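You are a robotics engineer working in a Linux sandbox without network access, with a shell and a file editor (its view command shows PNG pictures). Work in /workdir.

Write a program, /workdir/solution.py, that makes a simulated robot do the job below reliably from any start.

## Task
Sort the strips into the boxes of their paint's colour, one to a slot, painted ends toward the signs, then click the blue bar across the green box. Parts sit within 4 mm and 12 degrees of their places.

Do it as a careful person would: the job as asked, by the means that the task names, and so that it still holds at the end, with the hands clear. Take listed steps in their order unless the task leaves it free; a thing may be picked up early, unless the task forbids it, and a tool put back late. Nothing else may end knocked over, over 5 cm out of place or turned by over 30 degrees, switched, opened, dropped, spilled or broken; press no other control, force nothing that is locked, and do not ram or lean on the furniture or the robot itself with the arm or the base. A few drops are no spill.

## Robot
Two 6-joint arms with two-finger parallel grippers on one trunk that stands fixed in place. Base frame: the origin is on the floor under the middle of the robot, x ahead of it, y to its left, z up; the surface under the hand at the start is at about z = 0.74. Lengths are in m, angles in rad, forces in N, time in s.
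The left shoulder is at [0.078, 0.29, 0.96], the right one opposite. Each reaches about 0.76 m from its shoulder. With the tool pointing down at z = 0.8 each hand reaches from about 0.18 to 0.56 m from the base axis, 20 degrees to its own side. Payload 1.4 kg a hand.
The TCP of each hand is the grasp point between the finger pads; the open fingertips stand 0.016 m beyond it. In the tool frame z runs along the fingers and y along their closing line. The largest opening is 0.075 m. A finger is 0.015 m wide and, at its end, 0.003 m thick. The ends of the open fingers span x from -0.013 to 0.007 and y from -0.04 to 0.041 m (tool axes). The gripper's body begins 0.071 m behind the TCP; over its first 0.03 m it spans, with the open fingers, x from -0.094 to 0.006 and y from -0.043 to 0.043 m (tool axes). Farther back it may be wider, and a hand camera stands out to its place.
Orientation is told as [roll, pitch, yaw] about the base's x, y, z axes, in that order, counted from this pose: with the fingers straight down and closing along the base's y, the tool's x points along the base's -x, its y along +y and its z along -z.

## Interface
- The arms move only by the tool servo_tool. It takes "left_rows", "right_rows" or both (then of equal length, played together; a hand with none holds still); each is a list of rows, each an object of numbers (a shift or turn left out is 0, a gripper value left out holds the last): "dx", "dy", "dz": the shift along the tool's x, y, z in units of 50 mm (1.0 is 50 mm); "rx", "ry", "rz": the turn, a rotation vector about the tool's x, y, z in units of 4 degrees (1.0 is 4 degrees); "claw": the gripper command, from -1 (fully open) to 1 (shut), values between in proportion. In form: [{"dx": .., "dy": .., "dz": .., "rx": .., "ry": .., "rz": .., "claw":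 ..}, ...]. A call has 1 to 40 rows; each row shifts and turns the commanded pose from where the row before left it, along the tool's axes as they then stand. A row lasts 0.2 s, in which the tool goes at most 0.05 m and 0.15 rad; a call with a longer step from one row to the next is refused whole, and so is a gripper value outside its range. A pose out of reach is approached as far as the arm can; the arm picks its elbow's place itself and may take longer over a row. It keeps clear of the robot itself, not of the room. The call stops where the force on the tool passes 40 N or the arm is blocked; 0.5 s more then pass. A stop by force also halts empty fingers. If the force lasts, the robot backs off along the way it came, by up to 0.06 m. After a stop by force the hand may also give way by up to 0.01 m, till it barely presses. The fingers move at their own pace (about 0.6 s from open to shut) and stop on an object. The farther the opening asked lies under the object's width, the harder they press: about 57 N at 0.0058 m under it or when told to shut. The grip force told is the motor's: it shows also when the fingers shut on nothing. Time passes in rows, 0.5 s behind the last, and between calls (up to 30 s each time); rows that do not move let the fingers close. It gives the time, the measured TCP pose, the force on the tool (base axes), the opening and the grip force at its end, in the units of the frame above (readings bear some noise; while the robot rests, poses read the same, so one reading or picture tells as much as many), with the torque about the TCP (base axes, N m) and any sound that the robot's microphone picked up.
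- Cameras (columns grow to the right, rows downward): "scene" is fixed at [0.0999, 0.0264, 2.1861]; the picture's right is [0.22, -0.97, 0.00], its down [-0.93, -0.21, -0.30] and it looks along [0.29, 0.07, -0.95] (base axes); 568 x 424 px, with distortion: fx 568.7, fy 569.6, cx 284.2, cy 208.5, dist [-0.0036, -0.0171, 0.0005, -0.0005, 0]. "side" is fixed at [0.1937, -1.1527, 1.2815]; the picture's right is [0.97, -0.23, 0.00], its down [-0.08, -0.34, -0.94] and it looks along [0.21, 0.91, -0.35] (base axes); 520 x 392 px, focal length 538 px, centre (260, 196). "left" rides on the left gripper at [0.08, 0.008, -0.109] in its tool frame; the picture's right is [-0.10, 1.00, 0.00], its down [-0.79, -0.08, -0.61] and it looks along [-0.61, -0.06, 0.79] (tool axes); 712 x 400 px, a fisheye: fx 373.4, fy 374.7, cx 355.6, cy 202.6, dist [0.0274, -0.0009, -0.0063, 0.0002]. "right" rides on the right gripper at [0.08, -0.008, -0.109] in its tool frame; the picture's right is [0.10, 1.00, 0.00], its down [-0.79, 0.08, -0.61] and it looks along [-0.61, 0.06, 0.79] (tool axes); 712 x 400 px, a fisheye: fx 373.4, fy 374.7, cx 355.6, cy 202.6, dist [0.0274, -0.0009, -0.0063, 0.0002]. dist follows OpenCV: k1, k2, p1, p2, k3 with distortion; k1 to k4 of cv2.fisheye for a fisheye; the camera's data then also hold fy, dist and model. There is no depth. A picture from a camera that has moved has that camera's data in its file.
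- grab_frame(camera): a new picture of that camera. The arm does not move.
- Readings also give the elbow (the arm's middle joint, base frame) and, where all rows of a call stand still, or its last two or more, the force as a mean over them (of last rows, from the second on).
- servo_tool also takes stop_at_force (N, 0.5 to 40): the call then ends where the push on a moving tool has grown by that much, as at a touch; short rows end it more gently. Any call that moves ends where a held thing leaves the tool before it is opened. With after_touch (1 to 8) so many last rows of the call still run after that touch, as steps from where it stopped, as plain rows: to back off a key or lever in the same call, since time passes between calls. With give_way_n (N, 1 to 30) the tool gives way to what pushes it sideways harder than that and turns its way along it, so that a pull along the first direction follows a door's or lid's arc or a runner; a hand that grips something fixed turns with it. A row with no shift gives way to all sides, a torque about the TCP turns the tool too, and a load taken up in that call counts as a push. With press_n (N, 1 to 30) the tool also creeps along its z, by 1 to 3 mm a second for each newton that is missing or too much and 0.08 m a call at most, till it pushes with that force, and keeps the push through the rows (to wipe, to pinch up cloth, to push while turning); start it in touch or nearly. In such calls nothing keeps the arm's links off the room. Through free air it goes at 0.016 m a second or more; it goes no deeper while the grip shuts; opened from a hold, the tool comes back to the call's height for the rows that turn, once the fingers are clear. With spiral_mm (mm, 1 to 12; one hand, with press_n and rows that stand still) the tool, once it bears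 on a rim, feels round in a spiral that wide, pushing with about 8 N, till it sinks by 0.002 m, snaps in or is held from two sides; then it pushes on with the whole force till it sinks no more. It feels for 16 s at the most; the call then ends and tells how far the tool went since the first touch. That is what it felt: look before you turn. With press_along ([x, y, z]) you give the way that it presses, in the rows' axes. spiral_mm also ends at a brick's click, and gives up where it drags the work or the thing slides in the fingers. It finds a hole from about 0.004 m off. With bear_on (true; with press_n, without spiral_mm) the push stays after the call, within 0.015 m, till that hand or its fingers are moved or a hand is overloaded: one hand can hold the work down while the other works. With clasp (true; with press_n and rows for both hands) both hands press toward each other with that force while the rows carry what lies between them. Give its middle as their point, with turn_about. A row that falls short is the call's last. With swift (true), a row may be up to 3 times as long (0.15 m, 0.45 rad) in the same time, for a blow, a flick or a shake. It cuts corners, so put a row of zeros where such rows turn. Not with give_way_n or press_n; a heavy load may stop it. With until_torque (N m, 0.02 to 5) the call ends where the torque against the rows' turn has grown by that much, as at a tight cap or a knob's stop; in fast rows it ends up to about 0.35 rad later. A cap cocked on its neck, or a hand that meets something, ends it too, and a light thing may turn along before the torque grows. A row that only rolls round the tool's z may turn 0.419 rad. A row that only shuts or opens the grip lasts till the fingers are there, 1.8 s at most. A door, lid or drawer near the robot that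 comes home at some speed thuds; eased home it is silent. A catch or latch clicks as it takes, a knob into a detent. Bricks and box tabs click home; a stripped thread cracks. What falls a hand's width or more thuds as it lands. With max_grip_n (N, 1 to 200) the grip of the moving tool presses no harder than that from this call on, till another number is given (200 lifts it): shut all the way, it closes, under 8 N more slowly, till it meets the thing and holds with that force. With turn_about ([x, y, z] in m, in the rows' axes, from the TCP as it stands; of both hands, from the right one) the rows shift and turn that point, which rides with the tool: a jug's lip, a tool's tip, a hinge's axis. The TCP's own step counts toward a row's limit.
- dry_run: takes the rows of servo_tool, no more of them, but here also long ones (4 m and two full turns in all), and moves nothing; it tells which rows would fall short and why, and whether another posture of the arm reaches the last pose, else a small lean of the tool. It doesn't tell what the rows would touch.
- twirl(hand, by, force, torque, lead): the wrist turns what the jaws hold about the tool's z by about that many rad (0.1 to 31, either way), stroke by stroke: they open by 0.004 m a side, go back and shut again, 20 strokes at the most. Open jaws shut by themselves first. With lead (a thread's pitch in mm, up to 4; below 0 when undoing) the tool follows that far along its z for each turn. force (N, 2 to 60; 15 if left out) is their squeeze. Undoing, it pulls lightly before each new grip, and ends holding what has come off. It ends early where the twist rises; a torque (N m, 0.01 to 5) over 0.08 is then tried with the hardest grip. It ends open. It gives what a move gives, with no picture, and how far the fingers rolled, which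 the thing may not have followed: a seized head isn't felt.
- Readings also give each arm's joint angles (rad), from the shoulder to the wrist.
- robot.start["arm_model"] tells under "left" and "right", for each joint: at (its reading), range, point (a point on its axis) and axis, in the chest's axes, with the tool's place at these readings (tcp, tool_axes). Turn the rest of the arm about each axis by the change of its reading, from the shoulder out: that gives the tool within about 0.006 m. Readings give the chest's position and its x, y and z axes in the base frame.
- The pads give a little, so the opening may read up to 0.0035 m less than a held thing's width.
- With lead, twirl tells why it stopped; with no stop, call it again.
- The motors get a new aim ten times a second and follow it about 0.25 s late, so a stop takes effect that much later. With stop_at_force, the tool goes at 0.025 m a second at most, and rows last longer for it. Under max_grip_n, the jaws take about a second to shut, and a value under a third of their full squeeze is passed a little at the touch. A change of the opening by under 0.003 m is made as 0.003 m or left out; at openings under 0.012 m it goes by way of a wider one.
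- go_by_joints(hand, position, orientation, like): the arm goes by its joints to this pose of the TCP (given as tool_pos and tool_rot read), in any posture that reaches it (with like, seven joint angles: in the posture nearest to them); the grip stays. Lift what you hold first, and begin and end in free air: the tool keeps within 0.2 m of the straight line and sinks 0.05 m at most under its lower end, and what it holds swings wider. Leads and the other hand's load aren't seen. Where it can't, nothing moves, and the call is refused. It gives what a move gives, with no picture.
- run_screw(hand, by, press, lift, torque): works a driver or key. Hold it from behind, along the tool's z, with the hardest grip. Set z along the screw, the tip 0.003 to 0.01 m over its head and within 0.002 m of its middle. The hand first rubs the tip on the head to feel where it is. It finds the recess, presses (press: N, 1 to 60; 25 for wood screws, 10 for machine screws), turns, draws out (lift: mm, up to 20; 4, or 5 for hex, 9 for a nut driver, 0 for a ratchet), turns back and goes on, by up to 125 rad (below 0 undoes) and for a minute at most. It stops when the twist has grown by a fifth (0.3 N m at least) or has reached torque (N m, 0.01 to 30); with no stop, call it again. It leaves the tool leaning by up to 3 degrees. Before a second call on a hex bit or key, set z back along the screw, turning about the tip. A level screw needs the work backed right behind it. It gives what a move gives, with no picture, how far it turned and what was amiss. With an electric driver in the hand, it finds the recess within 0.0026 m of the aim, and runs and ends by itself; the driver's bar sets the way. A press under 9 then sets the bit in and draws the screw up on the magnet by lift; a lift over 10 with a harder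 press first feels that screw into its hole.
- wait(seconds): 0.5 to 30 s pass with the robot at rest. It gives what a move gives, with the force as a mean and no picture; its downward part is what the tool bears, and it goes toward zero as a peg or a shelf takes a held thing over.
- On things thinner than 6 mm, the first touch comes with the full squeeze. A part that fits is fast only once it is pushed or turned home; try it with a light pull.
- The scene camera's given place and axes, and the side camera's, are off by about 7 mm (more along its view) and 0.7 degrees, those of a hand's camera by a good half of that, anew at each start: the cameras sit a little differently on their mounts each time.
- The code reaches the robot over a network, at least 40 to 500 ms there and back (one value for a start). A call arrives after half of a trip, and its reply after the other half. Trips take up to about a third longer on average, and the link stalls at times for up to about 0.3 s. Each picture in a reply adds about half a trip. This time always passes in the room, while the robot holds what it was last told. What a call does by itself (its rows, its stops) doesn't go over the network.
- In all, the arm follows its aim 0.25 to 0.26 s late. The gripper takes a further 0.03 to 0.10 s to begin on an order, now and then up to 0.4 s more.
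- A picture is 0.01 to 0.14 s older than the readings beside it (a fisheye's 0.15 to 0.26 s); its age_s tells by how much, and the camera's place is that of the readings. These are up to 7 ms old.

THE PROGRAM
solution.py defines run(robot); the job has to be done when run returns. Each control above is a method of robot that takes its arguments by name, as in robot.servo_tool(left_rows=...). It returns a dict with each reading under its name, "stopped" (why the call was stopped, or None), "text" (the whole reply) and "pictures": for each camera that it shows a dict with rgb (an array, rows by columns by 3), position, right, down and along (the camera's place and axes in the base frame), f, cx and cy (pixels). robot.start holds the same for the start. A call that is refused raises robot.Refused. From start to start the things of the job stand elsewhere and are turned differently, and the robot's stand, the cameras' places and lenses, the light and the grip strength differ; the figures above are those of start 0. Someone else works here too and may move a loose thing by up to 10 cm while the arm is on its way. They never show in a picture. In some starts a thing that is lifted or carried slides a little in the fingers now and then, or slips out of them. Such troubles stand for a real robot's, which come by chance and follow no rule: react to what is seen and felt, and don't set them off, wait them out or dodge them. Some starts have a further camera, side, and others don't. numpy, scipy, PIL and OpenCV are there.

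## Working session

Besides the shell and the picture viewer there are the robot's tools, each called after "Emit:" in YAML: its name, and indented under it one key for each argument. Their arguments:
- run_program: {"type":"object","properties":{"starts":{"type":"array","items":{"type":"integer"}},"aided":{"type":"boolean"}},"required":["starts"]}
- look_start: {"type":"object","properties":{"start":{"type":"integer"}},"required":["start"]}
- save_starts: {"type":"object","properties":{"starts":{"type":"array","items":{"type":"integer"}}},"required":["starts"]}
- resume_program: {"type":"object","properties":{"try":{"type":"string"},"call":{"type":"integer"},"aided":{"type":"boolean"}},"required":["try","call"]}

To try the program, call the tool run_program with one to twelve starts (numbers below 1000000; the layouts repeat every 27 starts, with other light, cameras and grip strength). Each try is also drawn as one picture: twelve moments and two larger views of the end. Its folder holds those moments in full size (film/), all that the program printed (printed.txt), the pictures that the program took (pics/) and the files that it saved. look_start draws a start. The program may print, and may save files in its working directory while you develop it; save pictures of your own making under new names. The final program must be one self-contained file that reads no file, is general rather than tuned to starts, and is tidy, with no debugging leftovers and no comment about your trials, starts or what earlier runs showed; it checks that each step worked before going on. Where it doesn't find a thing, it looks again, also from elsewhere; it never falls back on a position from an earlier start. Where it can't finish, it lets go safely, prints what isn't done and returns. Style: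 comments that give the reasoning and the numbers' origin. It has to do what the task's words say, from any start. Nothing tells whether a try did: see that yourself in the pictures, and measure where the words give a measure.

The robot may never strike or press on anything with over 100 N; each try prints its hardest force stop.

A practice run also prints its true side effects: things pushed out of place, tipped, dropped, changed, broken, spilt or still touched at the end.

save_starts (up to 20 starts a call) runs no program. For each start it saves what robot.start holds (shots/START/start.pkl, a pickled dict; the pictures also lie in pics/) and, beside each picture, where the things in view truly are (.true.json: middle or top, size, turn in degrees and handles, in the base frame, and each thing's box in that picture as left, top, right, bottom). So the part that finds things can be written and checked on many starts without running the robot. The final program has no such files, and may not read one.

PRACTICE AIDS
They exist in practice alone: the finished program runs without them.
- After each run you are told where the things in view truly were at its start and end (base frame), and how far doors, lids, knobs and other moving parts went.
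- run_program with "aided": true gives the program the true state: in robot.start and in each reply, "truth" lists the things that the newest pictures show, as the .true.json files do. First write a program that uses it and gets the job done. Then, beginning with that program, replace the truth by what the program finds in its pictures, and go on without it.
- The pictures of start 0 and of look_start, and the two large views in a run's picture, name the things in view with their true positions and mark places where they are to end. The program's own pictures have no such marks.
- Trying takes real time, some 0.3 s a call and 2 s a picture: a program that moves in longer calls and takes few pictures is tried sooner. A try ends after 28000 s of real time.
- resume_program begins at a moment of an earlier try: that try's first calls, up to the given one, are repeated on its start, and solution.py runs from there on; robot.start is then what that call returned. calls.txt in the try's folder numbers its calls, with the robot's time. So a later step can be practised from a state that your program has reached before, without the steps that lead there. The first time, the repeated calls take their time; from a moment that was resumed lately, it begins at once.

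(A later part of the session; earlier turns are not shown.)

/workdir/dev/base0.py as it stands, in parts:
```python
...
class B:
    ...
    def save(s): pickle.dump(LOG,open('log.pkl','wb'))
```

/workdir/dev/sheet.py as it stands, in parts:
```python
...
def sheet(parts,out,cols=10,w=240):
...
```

```bash
cd /workdir && ls runs/064_start614/film && head -30 runs/064_start614/calls.txt | cut -c1-220 && ls dev | tail -60 && ls v | tail -20
```

```text
00_0s.png
01_40s.png
02_65s.png
03_119s.png
04_177s.png
05_274s.png
06_377s.png
07_550s.png
08_644s.png
09_800s.png
10_883s.png
11_1028s.png
1 1.8 s servo_tool
2 5.9 s servo_tool
3 6.0 s grab_frame
4 11.2 s servo_tool
5 11.3 s grab_frame
6 17.2 s servo_tool
7 17.3 s grab_frame
8 24.2 s servo_tool
9 24.3 s grab_frame
10 28.5 s servo_tool
11 28.6 s grab_frame
12 32.4 s servo_tool
13 32.6 s grab_frame
14 36.5 s servo_tool
15 36.7 s grab_frame
16 40.5 s servo_tool
17 40.6 s grab_frame
18 45.8 s servo_tool
19 45.9 s grab_frame
20 51.5 s servo_tool
21 51.6 s grab_frame
22 57.5 s servo_tool
23 57.6 s grab_frame
24 65.0 s servo_tool
25 65.2 s grab_frame
26 69.3 s servo_tool
27 69.4 s grab_frame
28 73.3 s servo_tool
29 73.4 s grab_frame
30 77.4 s servo_tool
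t32.py
t33.py
t34.py
t35.py
t36.py
t37.py
t38.py
t39.py
t4.py
t40.py
t41.py
t42.py
t43.py
t44.py
t45.py
t46.py
t47.py
t48.py
t49.py
t5.py
t50.py
t51.py
t52.py
t53.py
t54.py
t6.py
t7.py
t8.py
t9.py
t_bar.py
t_drag.py
t_drag2.py
t_drop.py
t_drop2.py
t_edge.py
t_flat.py
t_flat2.py
t_fp.py
t_fp2.py
t_go.py
t_ho.py
t_ho2.py
t_ho3.py
t_ho4.py
t_lay.py
t_lay2.py
t_lay3.py
t_pull.py
t_relax.py
t_res.py
t_run.py
t_short.py
t_tip.py
t_tip2.py
t_tip3.py
track.pkl
track2.pkl
trk.py
votes.pkl
wrap.py
0.png
3.png
a.png
a10.png
a19.png
a5.png
b.png
b1.png
b2.png
c.png
d.png
p1.png
p100.png
p120.png
p122.png
p2.png
servo.pkl
```

View /workdir/runs/064_start619/film.png

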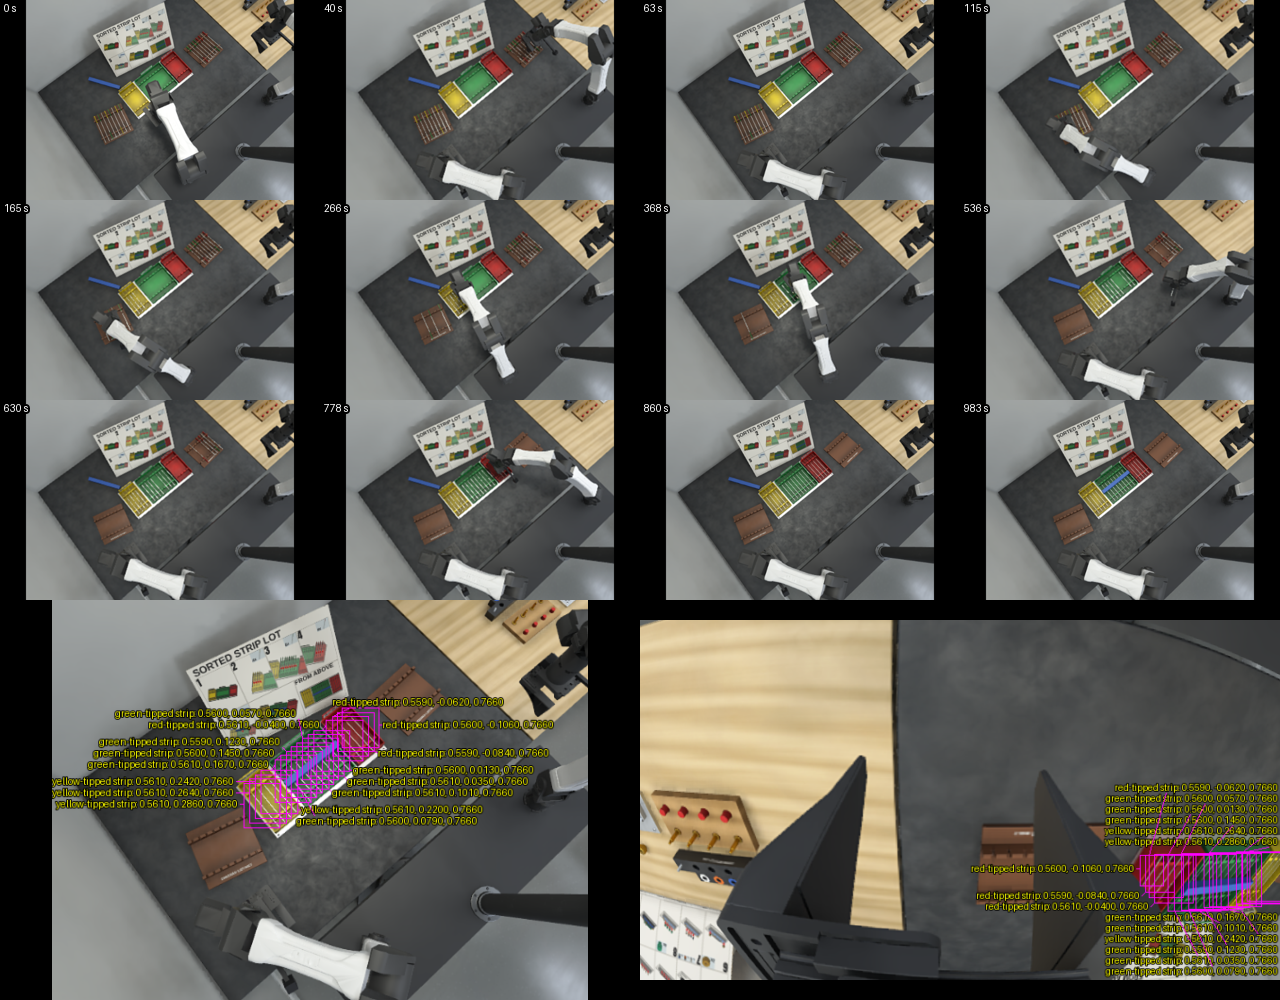

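```bash
cd /workdir && ls runs/064_start614/pics | tail -12; for s in 614 615 616 617 618 619 620 621 622 623 625 626; do d=runs/064_start$s; echo "$s: $(cut -d' ' -f4- $d/calls.txt | sort | uniq -c | tr '\n' ';')  pics $(ls $d/pics/*.png 2>/dev/null| wc -l)"; done; ls -t dev | head -12; ls -t v | head; ls -t /tmp/*.py /tmp/*.png 2>/dev/null | head
```

```text
729_left.json
729_left.png
731_left.json
731_left.png
735_left.json
735_left.png
739_left.json
739_left.png
742_left.json
742_left.png
747_left.json
747_left.png
614:     178 grab_frame;    534 servo_tool;  pics 182
615:     180 grab_frame;    533 servo_tool;  pics 184
616:     163 grab_frame;    487 servo_tool;  pics 167
617:     161 grab_frame;    456 servo_tool;  pics 165
618:     168 grab_frame;    447 servo_tool;  pics 172
619:     195 grab_frame;    544 servo_tool;  pics 199
620:     165 grab_frame;    457 servo_tool;  pics 169
621:     156 grab_frame;    449 servo_tool;  pics 160
622:     179 grab_frame;    529 servo_tool;  pics 183
623:     168 grab_frame;    490 servo_tool;  pics 172
625:     170 grab_frame;    480 servo_tool;  pics 174
626:     178 grab_frame;    526 servo_tool;  pics 182
sheet.py
t_edge.py
t_lay3.py
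t54.py
t_lay2.py
t53.py
t_tip3.py
wrap.py
t_relax.py
t_flat2.py
gripf.py
stop.py
b.png
a.png
servo.pkl
3.png
0.png
a19.png
a10.png
a5.png
b2.png
b1.png
/tmp/cur.py
/tmp/a.py
/tmp/r.py
/tmp/final.py
/tmp/e.py
/tmp/c.py
/tmp/d.py
/tmp/b.py
```

```bash
cd /workdir && cat dev/sheet.py; cat > /tmp/ends.py <<'E'
import glob, os, sys
from PIL import Image, ImageDraw
S=[614,615,616,617,618,619,620,621,622,623,625,626]
W,H=534,300
out=Image.new('RGB',(W*3,H*4))
for i,s in enumerate(S):
    ps=sorted(glob.glob(f'runs/064_start{s}/pics/*.png'),key=lambda p:int(os.path.basename(p).split('_')[0]))
    ps=[p for p in ps if 'left' in p or 'right' in p]
    im=Image.open(ps[-1]).convert('RGB').resize((W,H))
    ImageDraw.Draw(im).text((4,4),f'{s} {os.path.basename(ps[-1])}',fill=(255,255,0))
    out.paste(im,((i%3)*W,(i//3)*H))
out.save('v/ends064_hand.png')
W,H=426,318
out=Image.new('RGB',(W*4,H*3))
for i,s in enumerate(S):
    p=sorted(glob.glob(f'runs/064_start{s}/film/*.png'))[-1]
    im=Image.open(p).convert('RGB').resize((W,H))
    ImageDraw.Draw(im).text((4,4),f'{s}',fill=(255,255,0))
    out.paste(im,((i%4)*W,(i//4)*H))
out.save('v/ends064_scene.png')
E
python3 /tmp/ends.py
```

```text
import cv2,glob,os,sys,numpy as np
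def sheet(parts,out,cols=10,w=240):
    ims=[]; h=w*400//712
    for run,a,b in parts:
        for f in sorted(glob.glob(f'/workdir/runs/{run}/pics/*.png')):
            n=os.path.basename(f)
            if a<=int(n.split('_')[0])<=b:
                im=cv2.imread(f)
                if 'scene' in n: im=im[60:350,20:536]
                c=cv2.resize(im,(w,h),interpolation=cv2.INTER_AREA); cv2.putText(c,run[-3:]+' '+n[:5],(2,12),0,0.4,(255,0,255),1); ims.append(c)
        while len(ims)%cols: ims.append(ims[0]*0)
    cv2.imwrite(out,np.vstack([np.hstack(ims[i:i+cols]) for i in range(0,len(ims),cols)]))
```

View /workdir/v/ends064_hand.png

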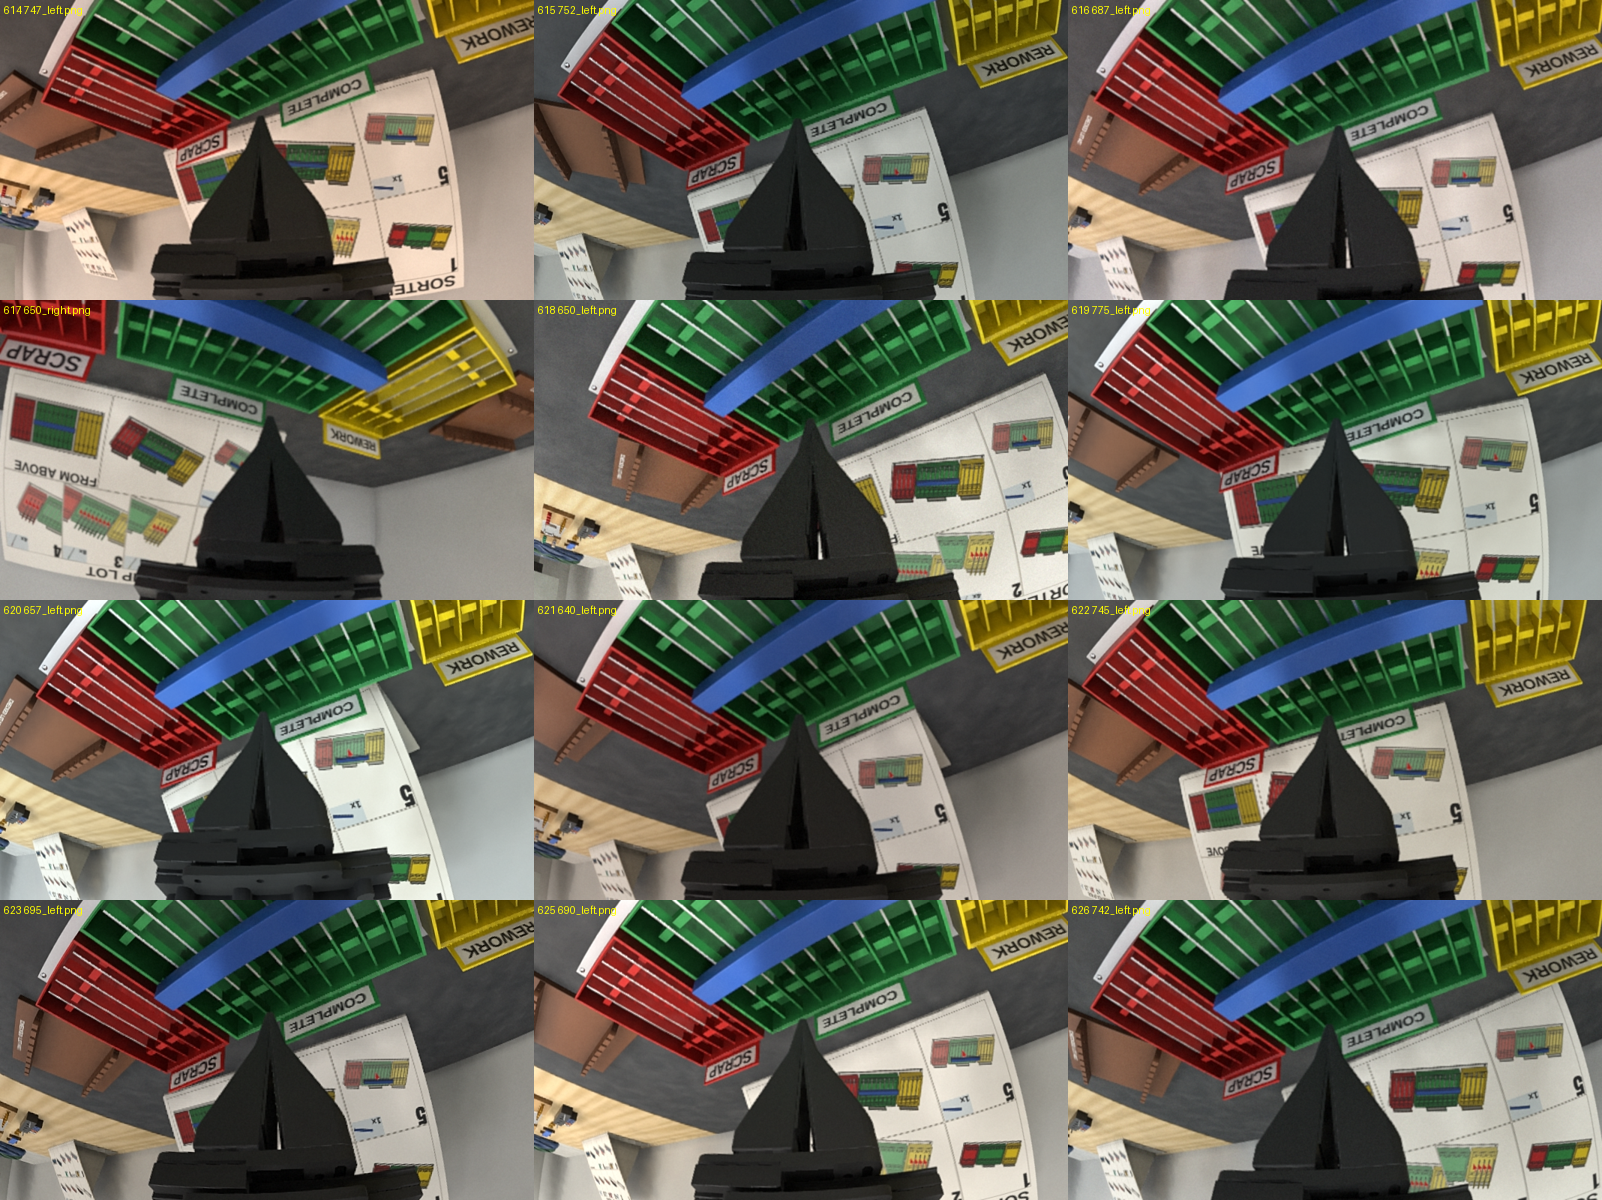

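View /workdir/v/ends064_scene.png

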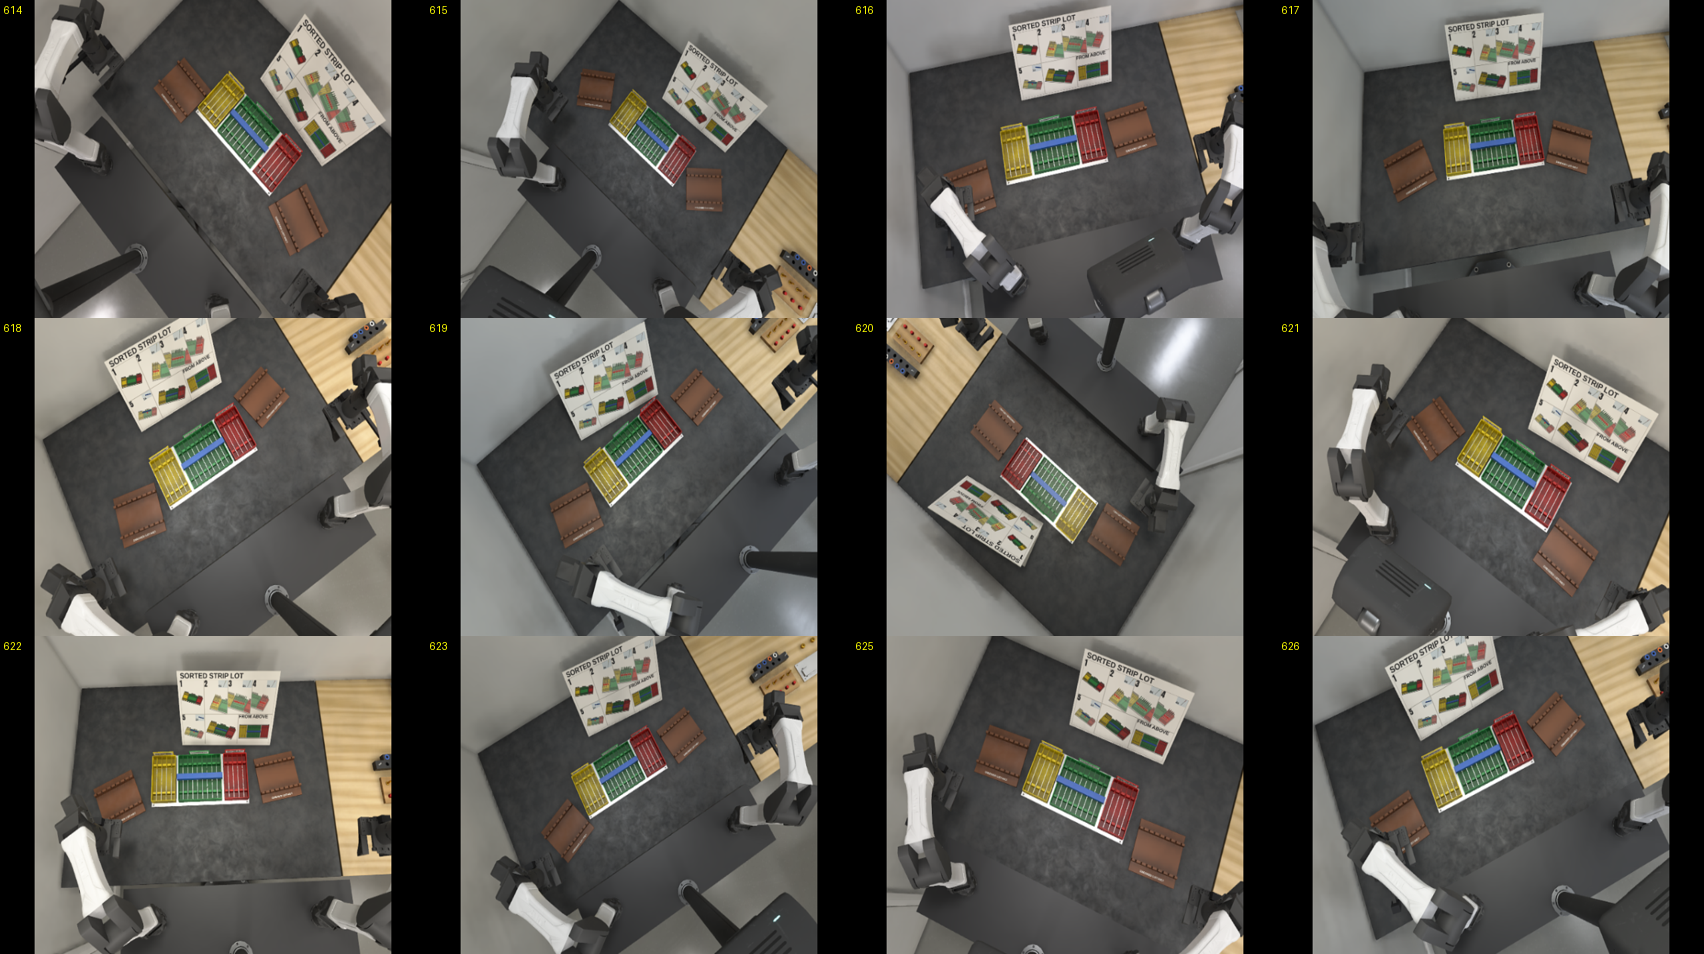

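```bash
cd /workdir && python3 - <<'E'
import sys; sys.path.insert(0,'dev')
from sheet import sheet
for s in (614,615,619,622,626):
    sheet([(f'064_start{s}',40,900)],f'v/s{s}.png',cols=13,w=150)
E
for s in 614 615 616 617 618 619 620 621 622 623 625 626; do echo "$s scene pics: $(ls runs/064_start$s/pics/*scene.png | xargs -n1 basename | cut -d_ -f1 | tr '\n' ' ')"; done
```

```text
614 scene pics: 000 004 013 026 035 666 667 710 
615 scene pics: 000 003 012 025 034 615 616 665 672 685 719 
616 scene pics: 000 004 013 026 035 603 604 651 658 
617 scene pics: 000 003 012 025 034 571 572 621 
618 scene pics: 000 004 013 026 035 582 583 623 
619 scene pics: 000 004 013 026 035 701 702 748 
620 scene pics: 000 004 013 026 035 593 594 632 
621 scene pics: 000 004 013 026 036 155 575 576 615 
622 scene pics: 000 003 012 025 034 670 671 716 
623 scene pics: 000 004 013 026 035 588 589 654 662 
625 scene pics: 000 004 013 026 035 604 605 623 665 
626 scene pics: 000 004 014 027 036 659 660 714 
```

View /workdir/v/s619.png

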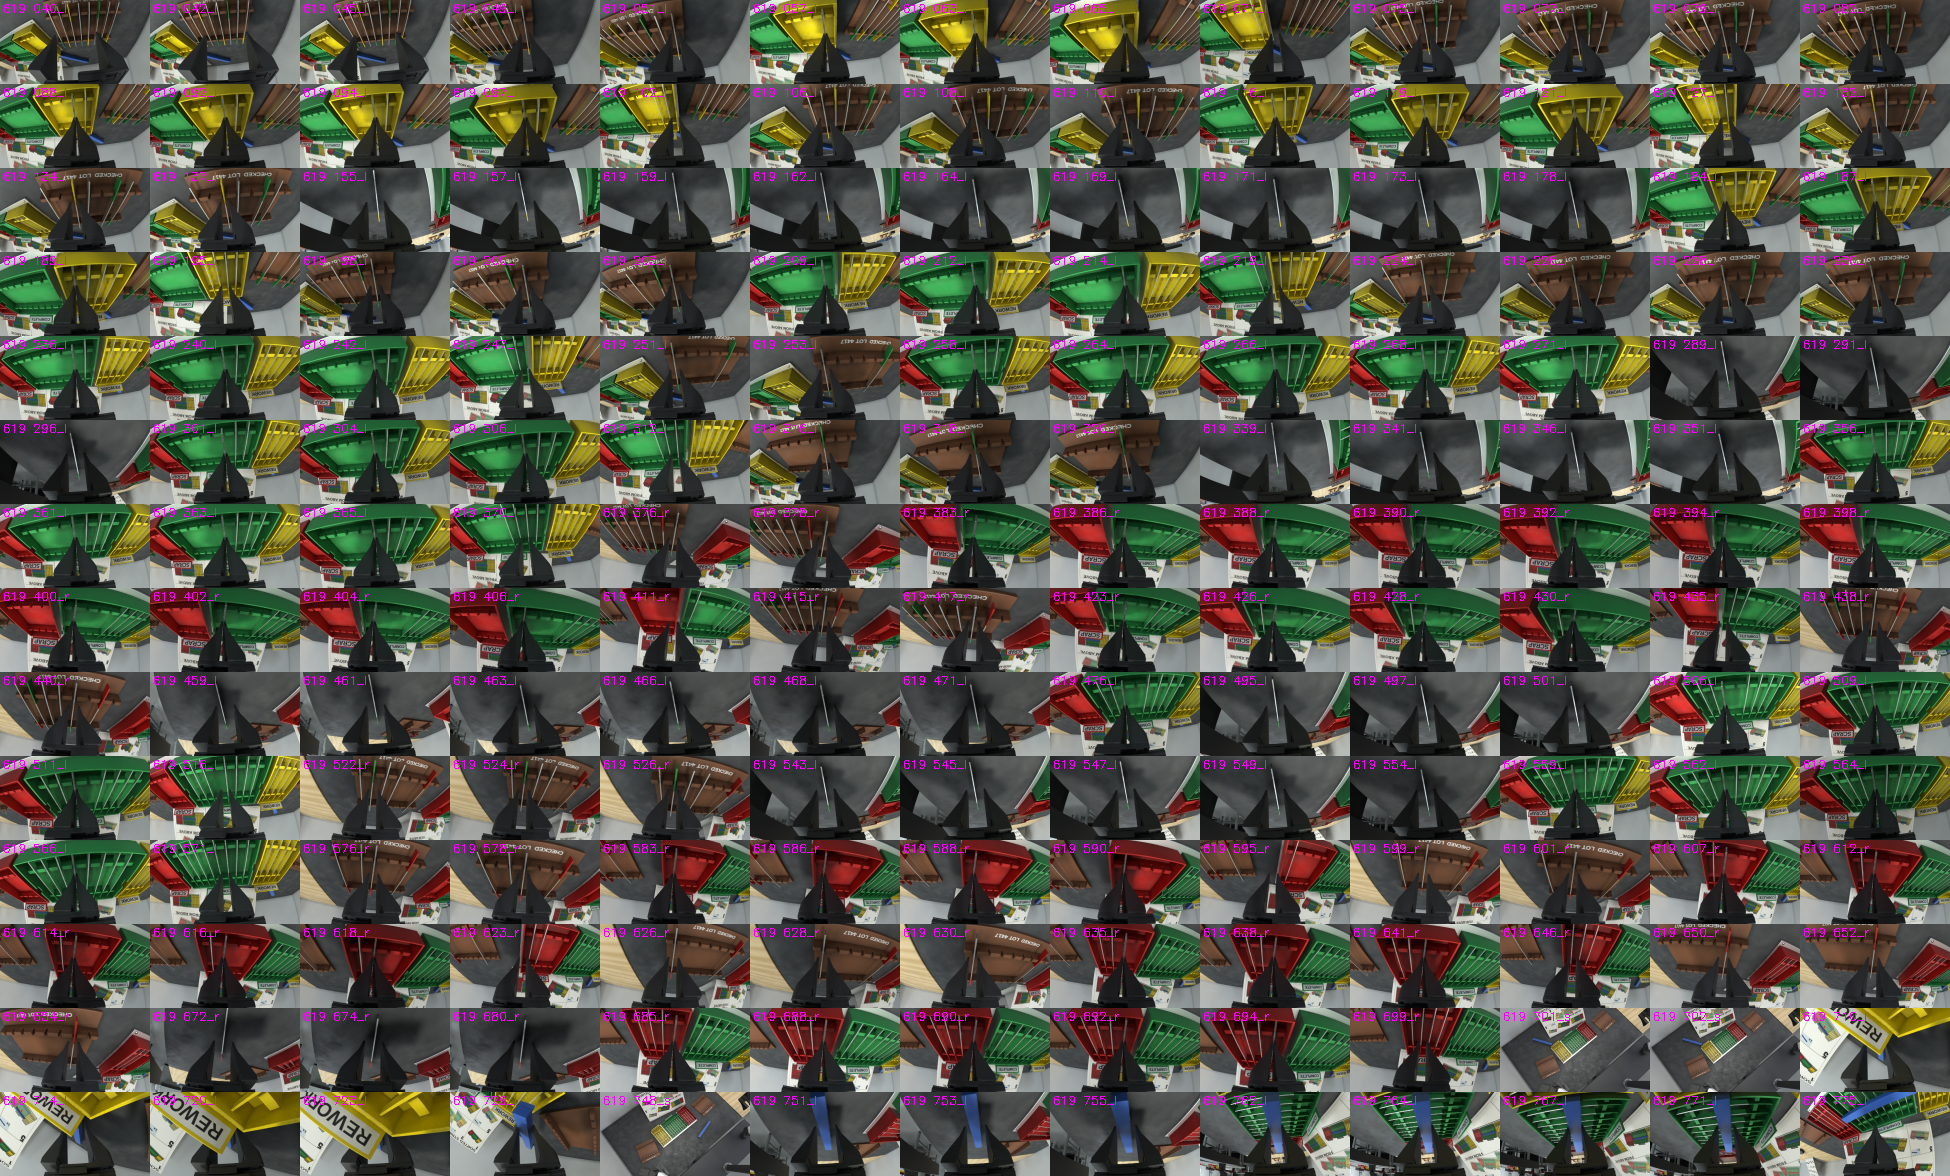

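View /workdir/v/s614.png

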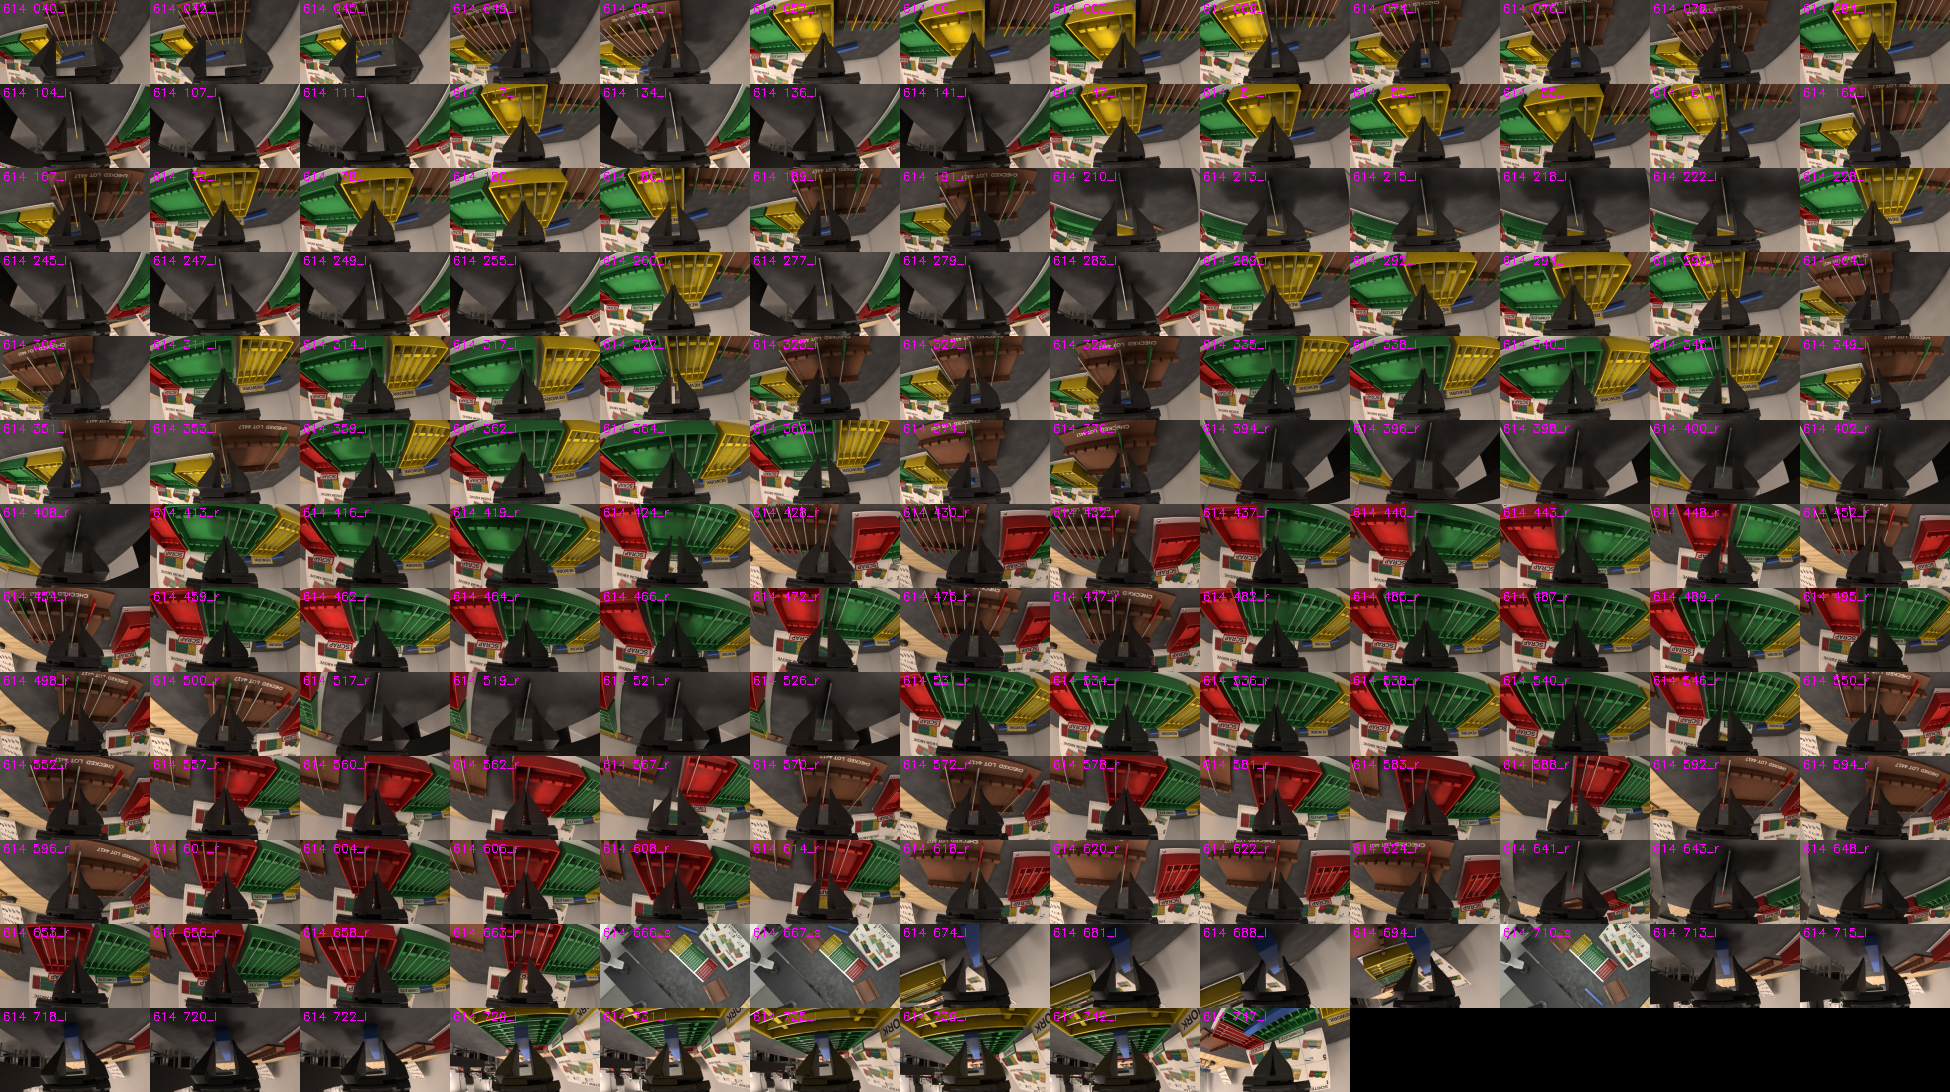

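View /workdir/v/s615.png

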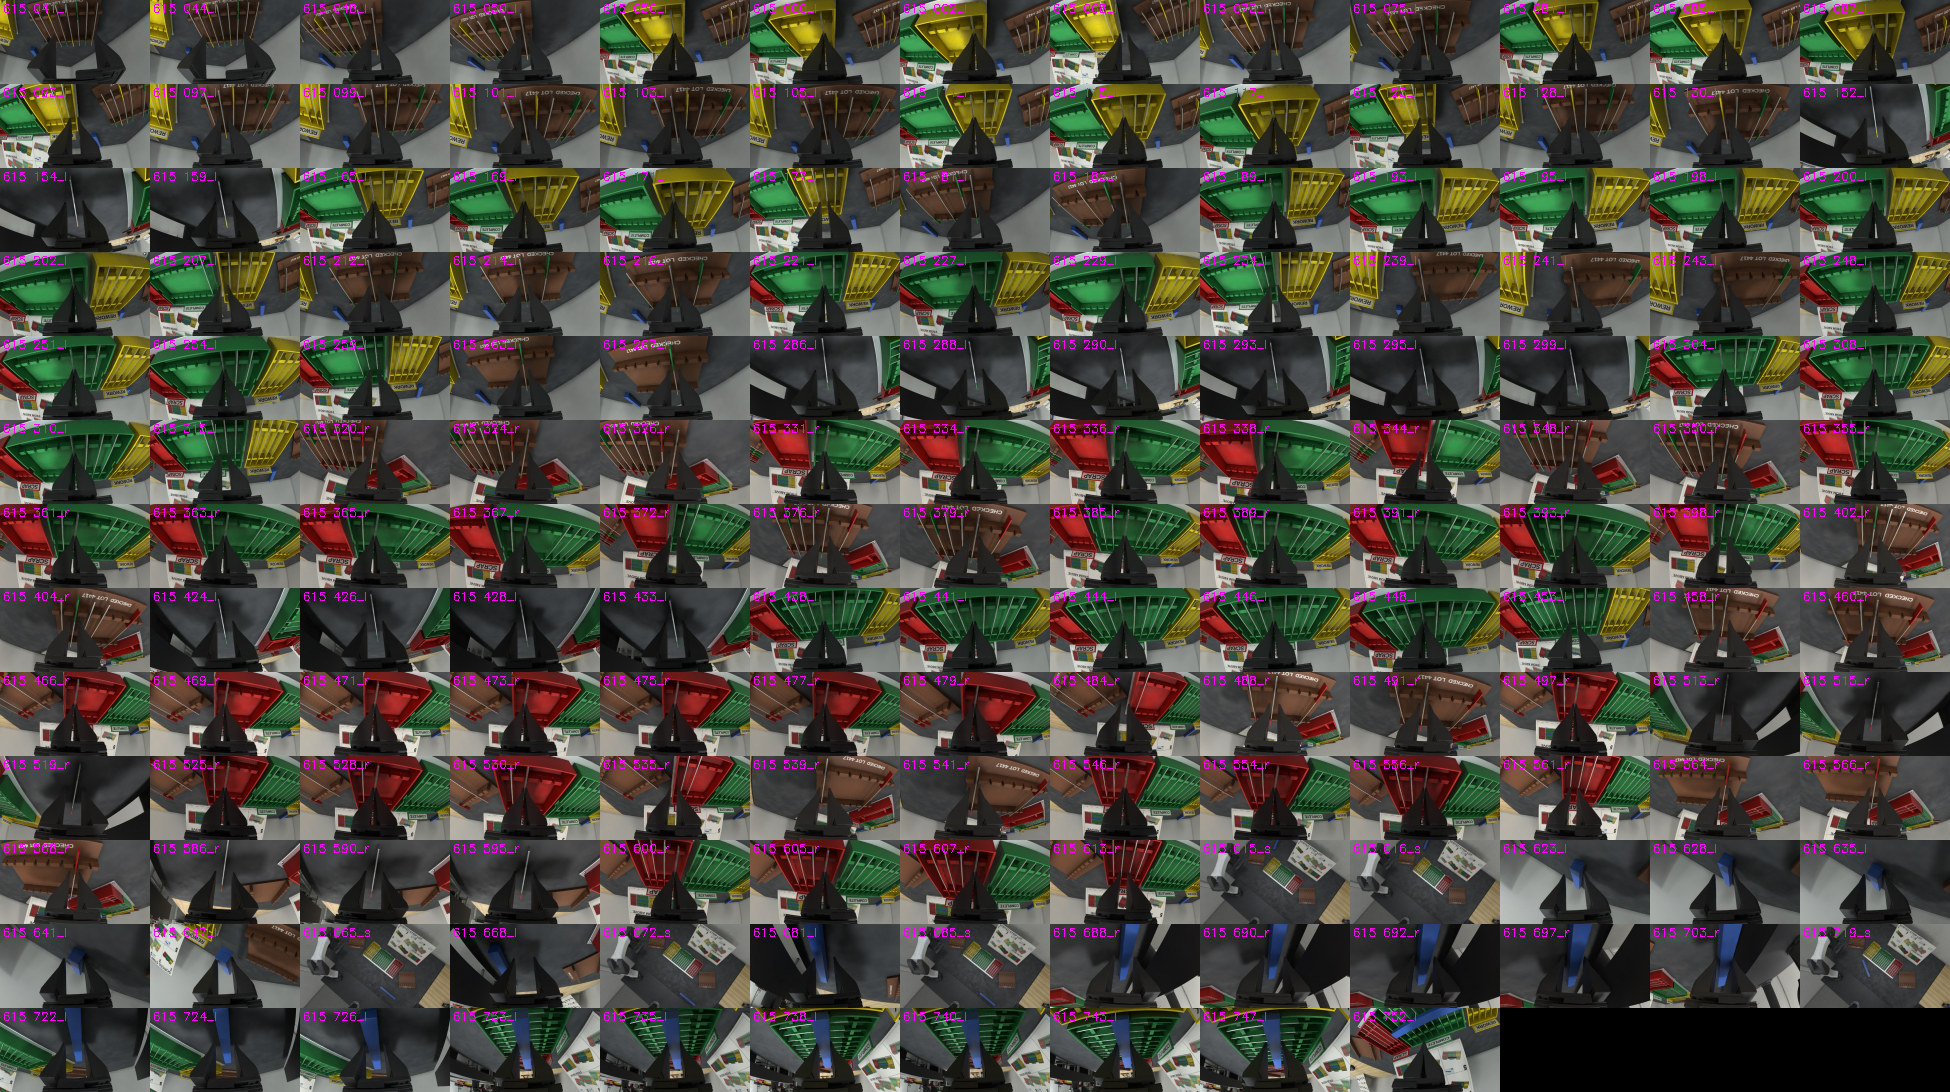

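View /workdir/v/s622.png

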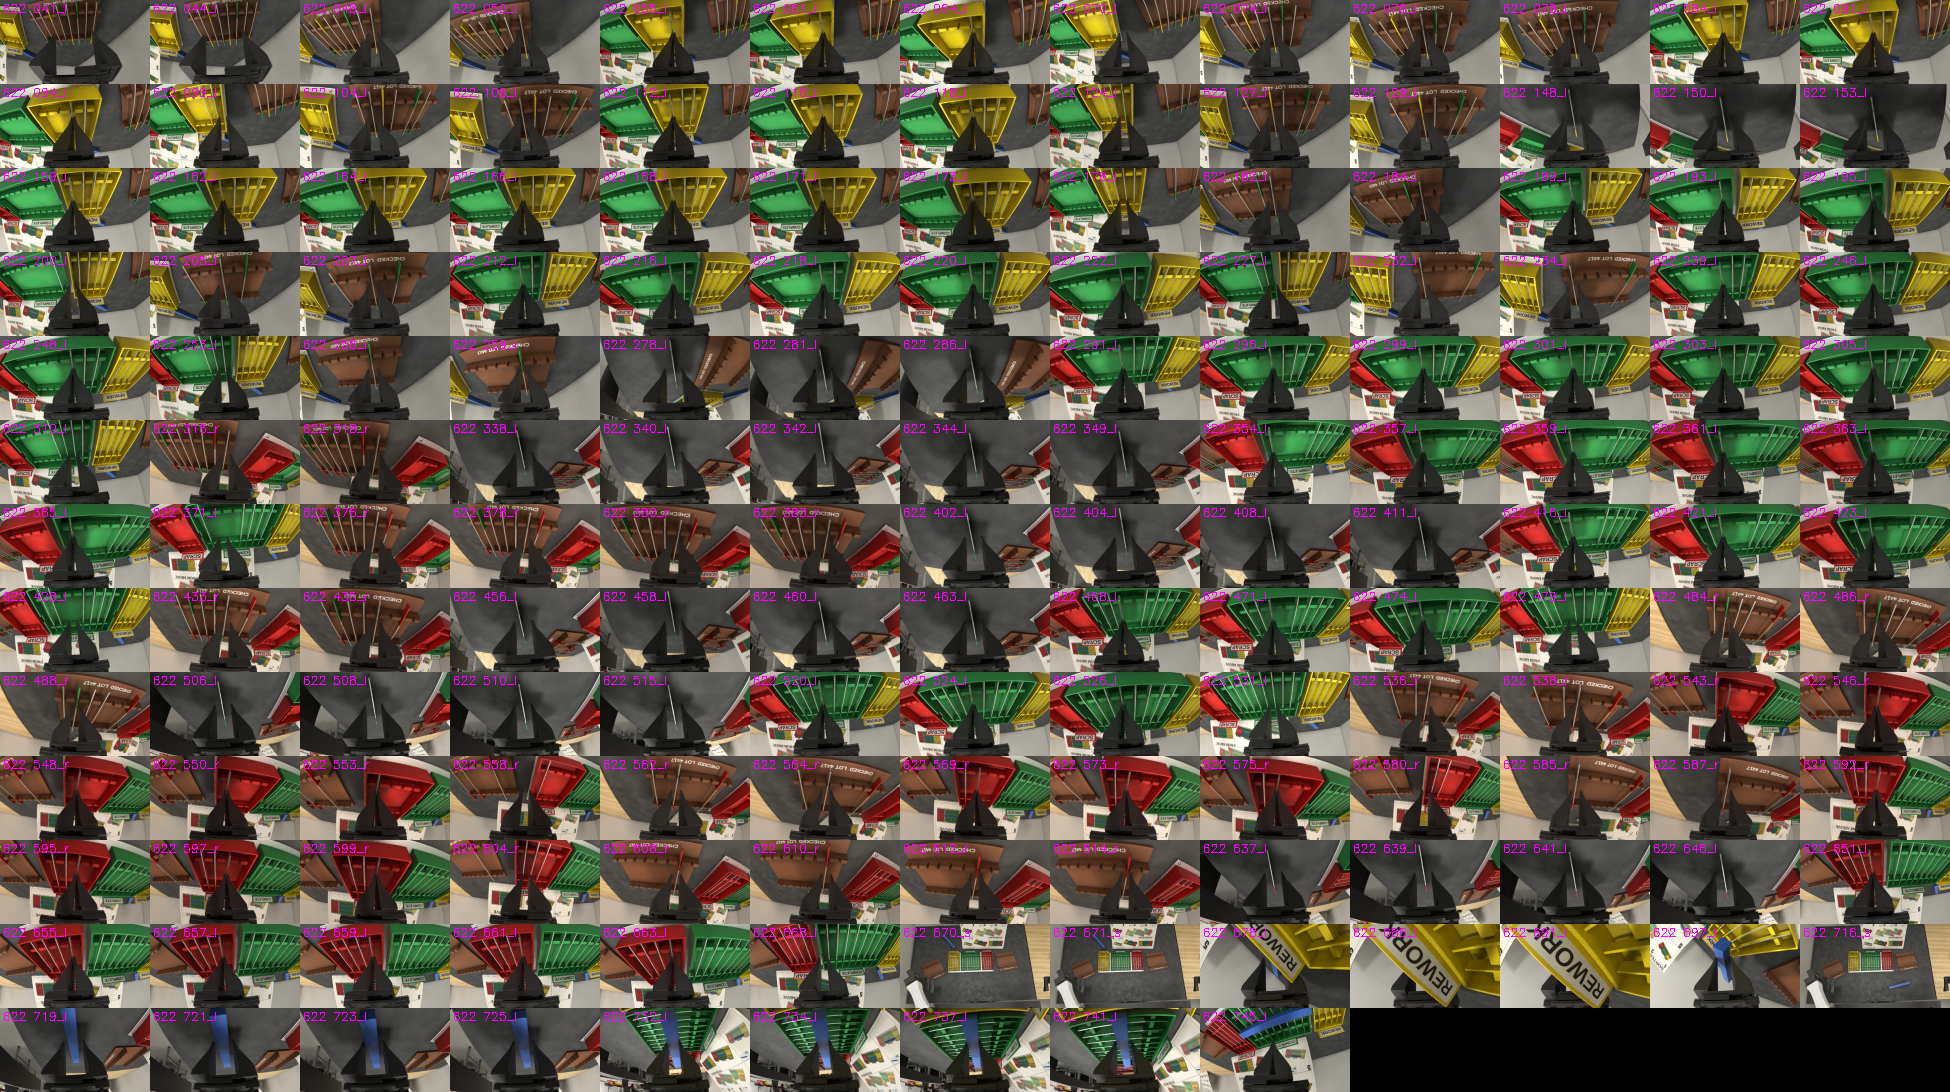

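View /workdir/v/s626.png

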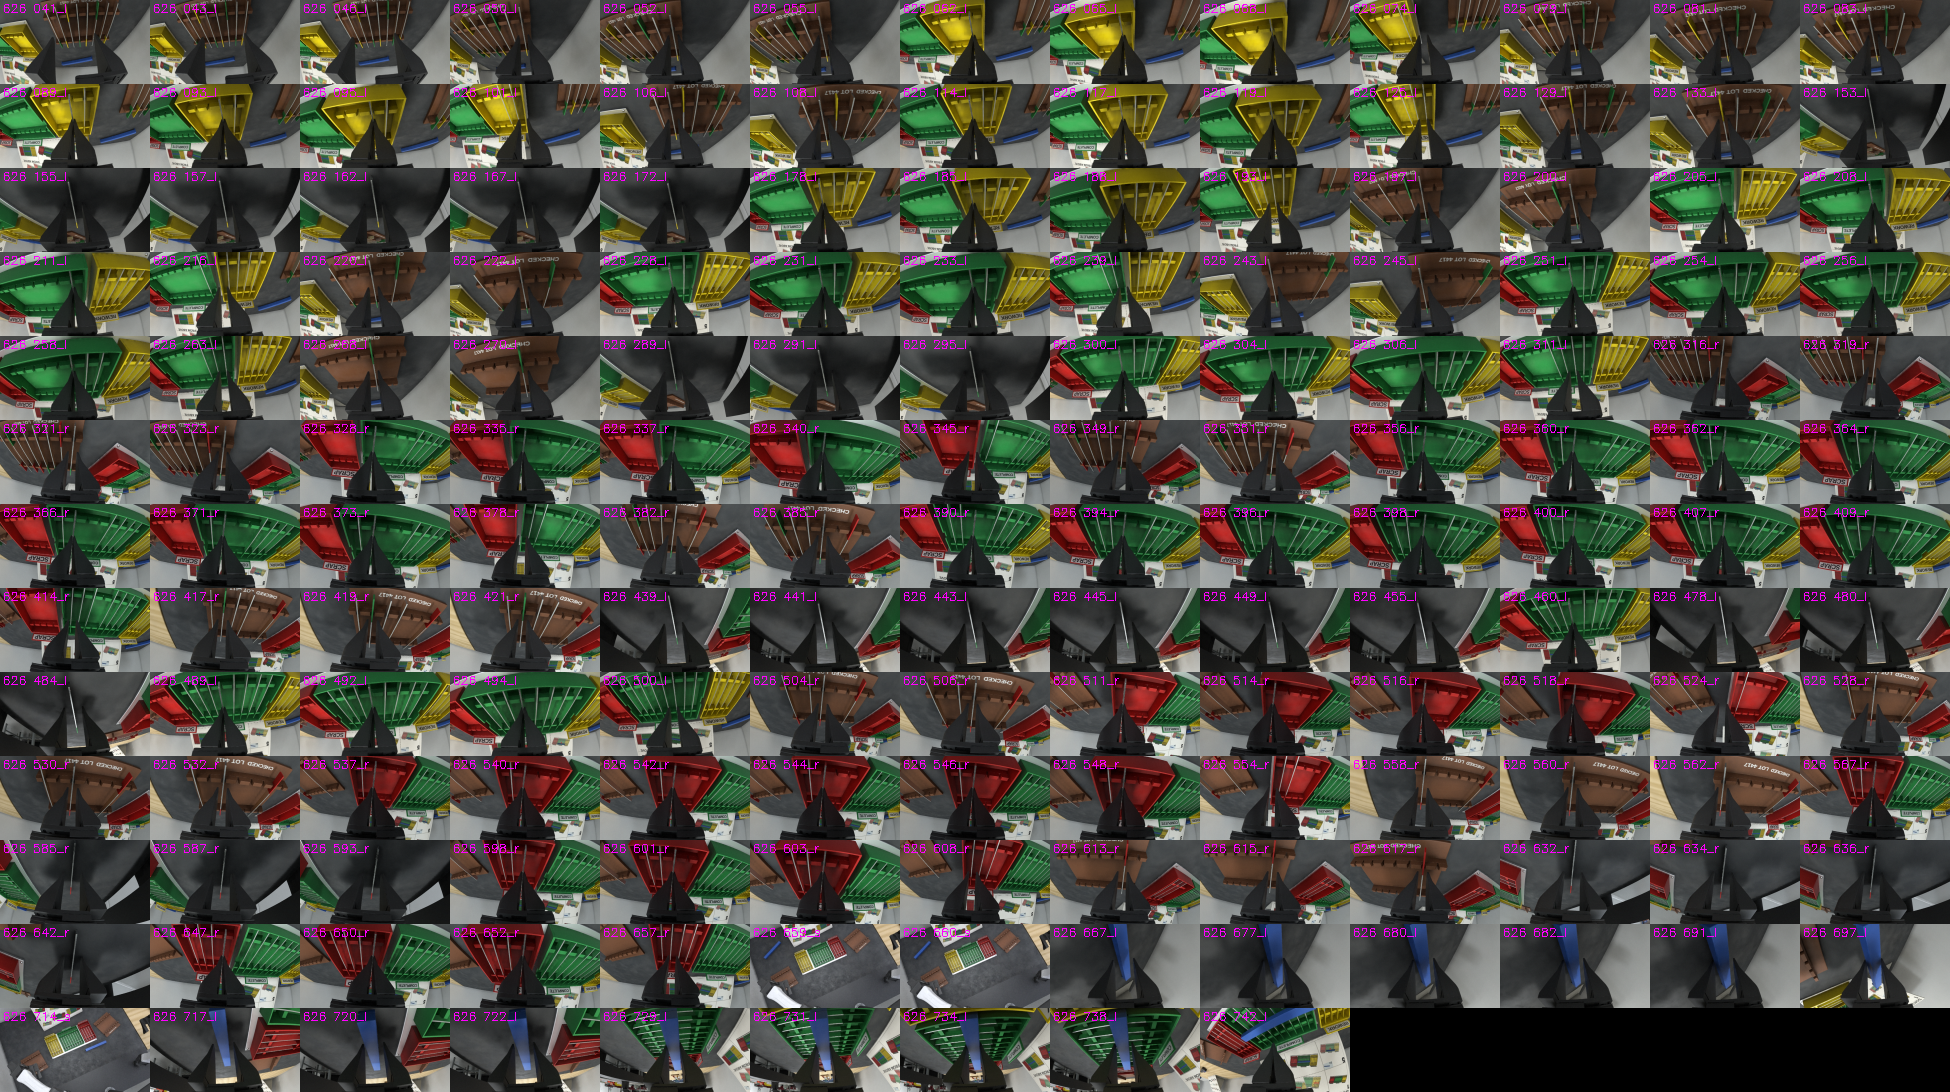

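```bash
cd /workdir && python3 - <<'E'
import sys; sys.path.insert(0,'dev')
from sheet import sheet
sheet([('064_start615',641,726),('064_start616',630,668),('064_start623',630,672),('064_start625',604,670),('064_start621',135,175)],'v/bars.png',cols=7,w=270)
E
```

```text
(no output)
```

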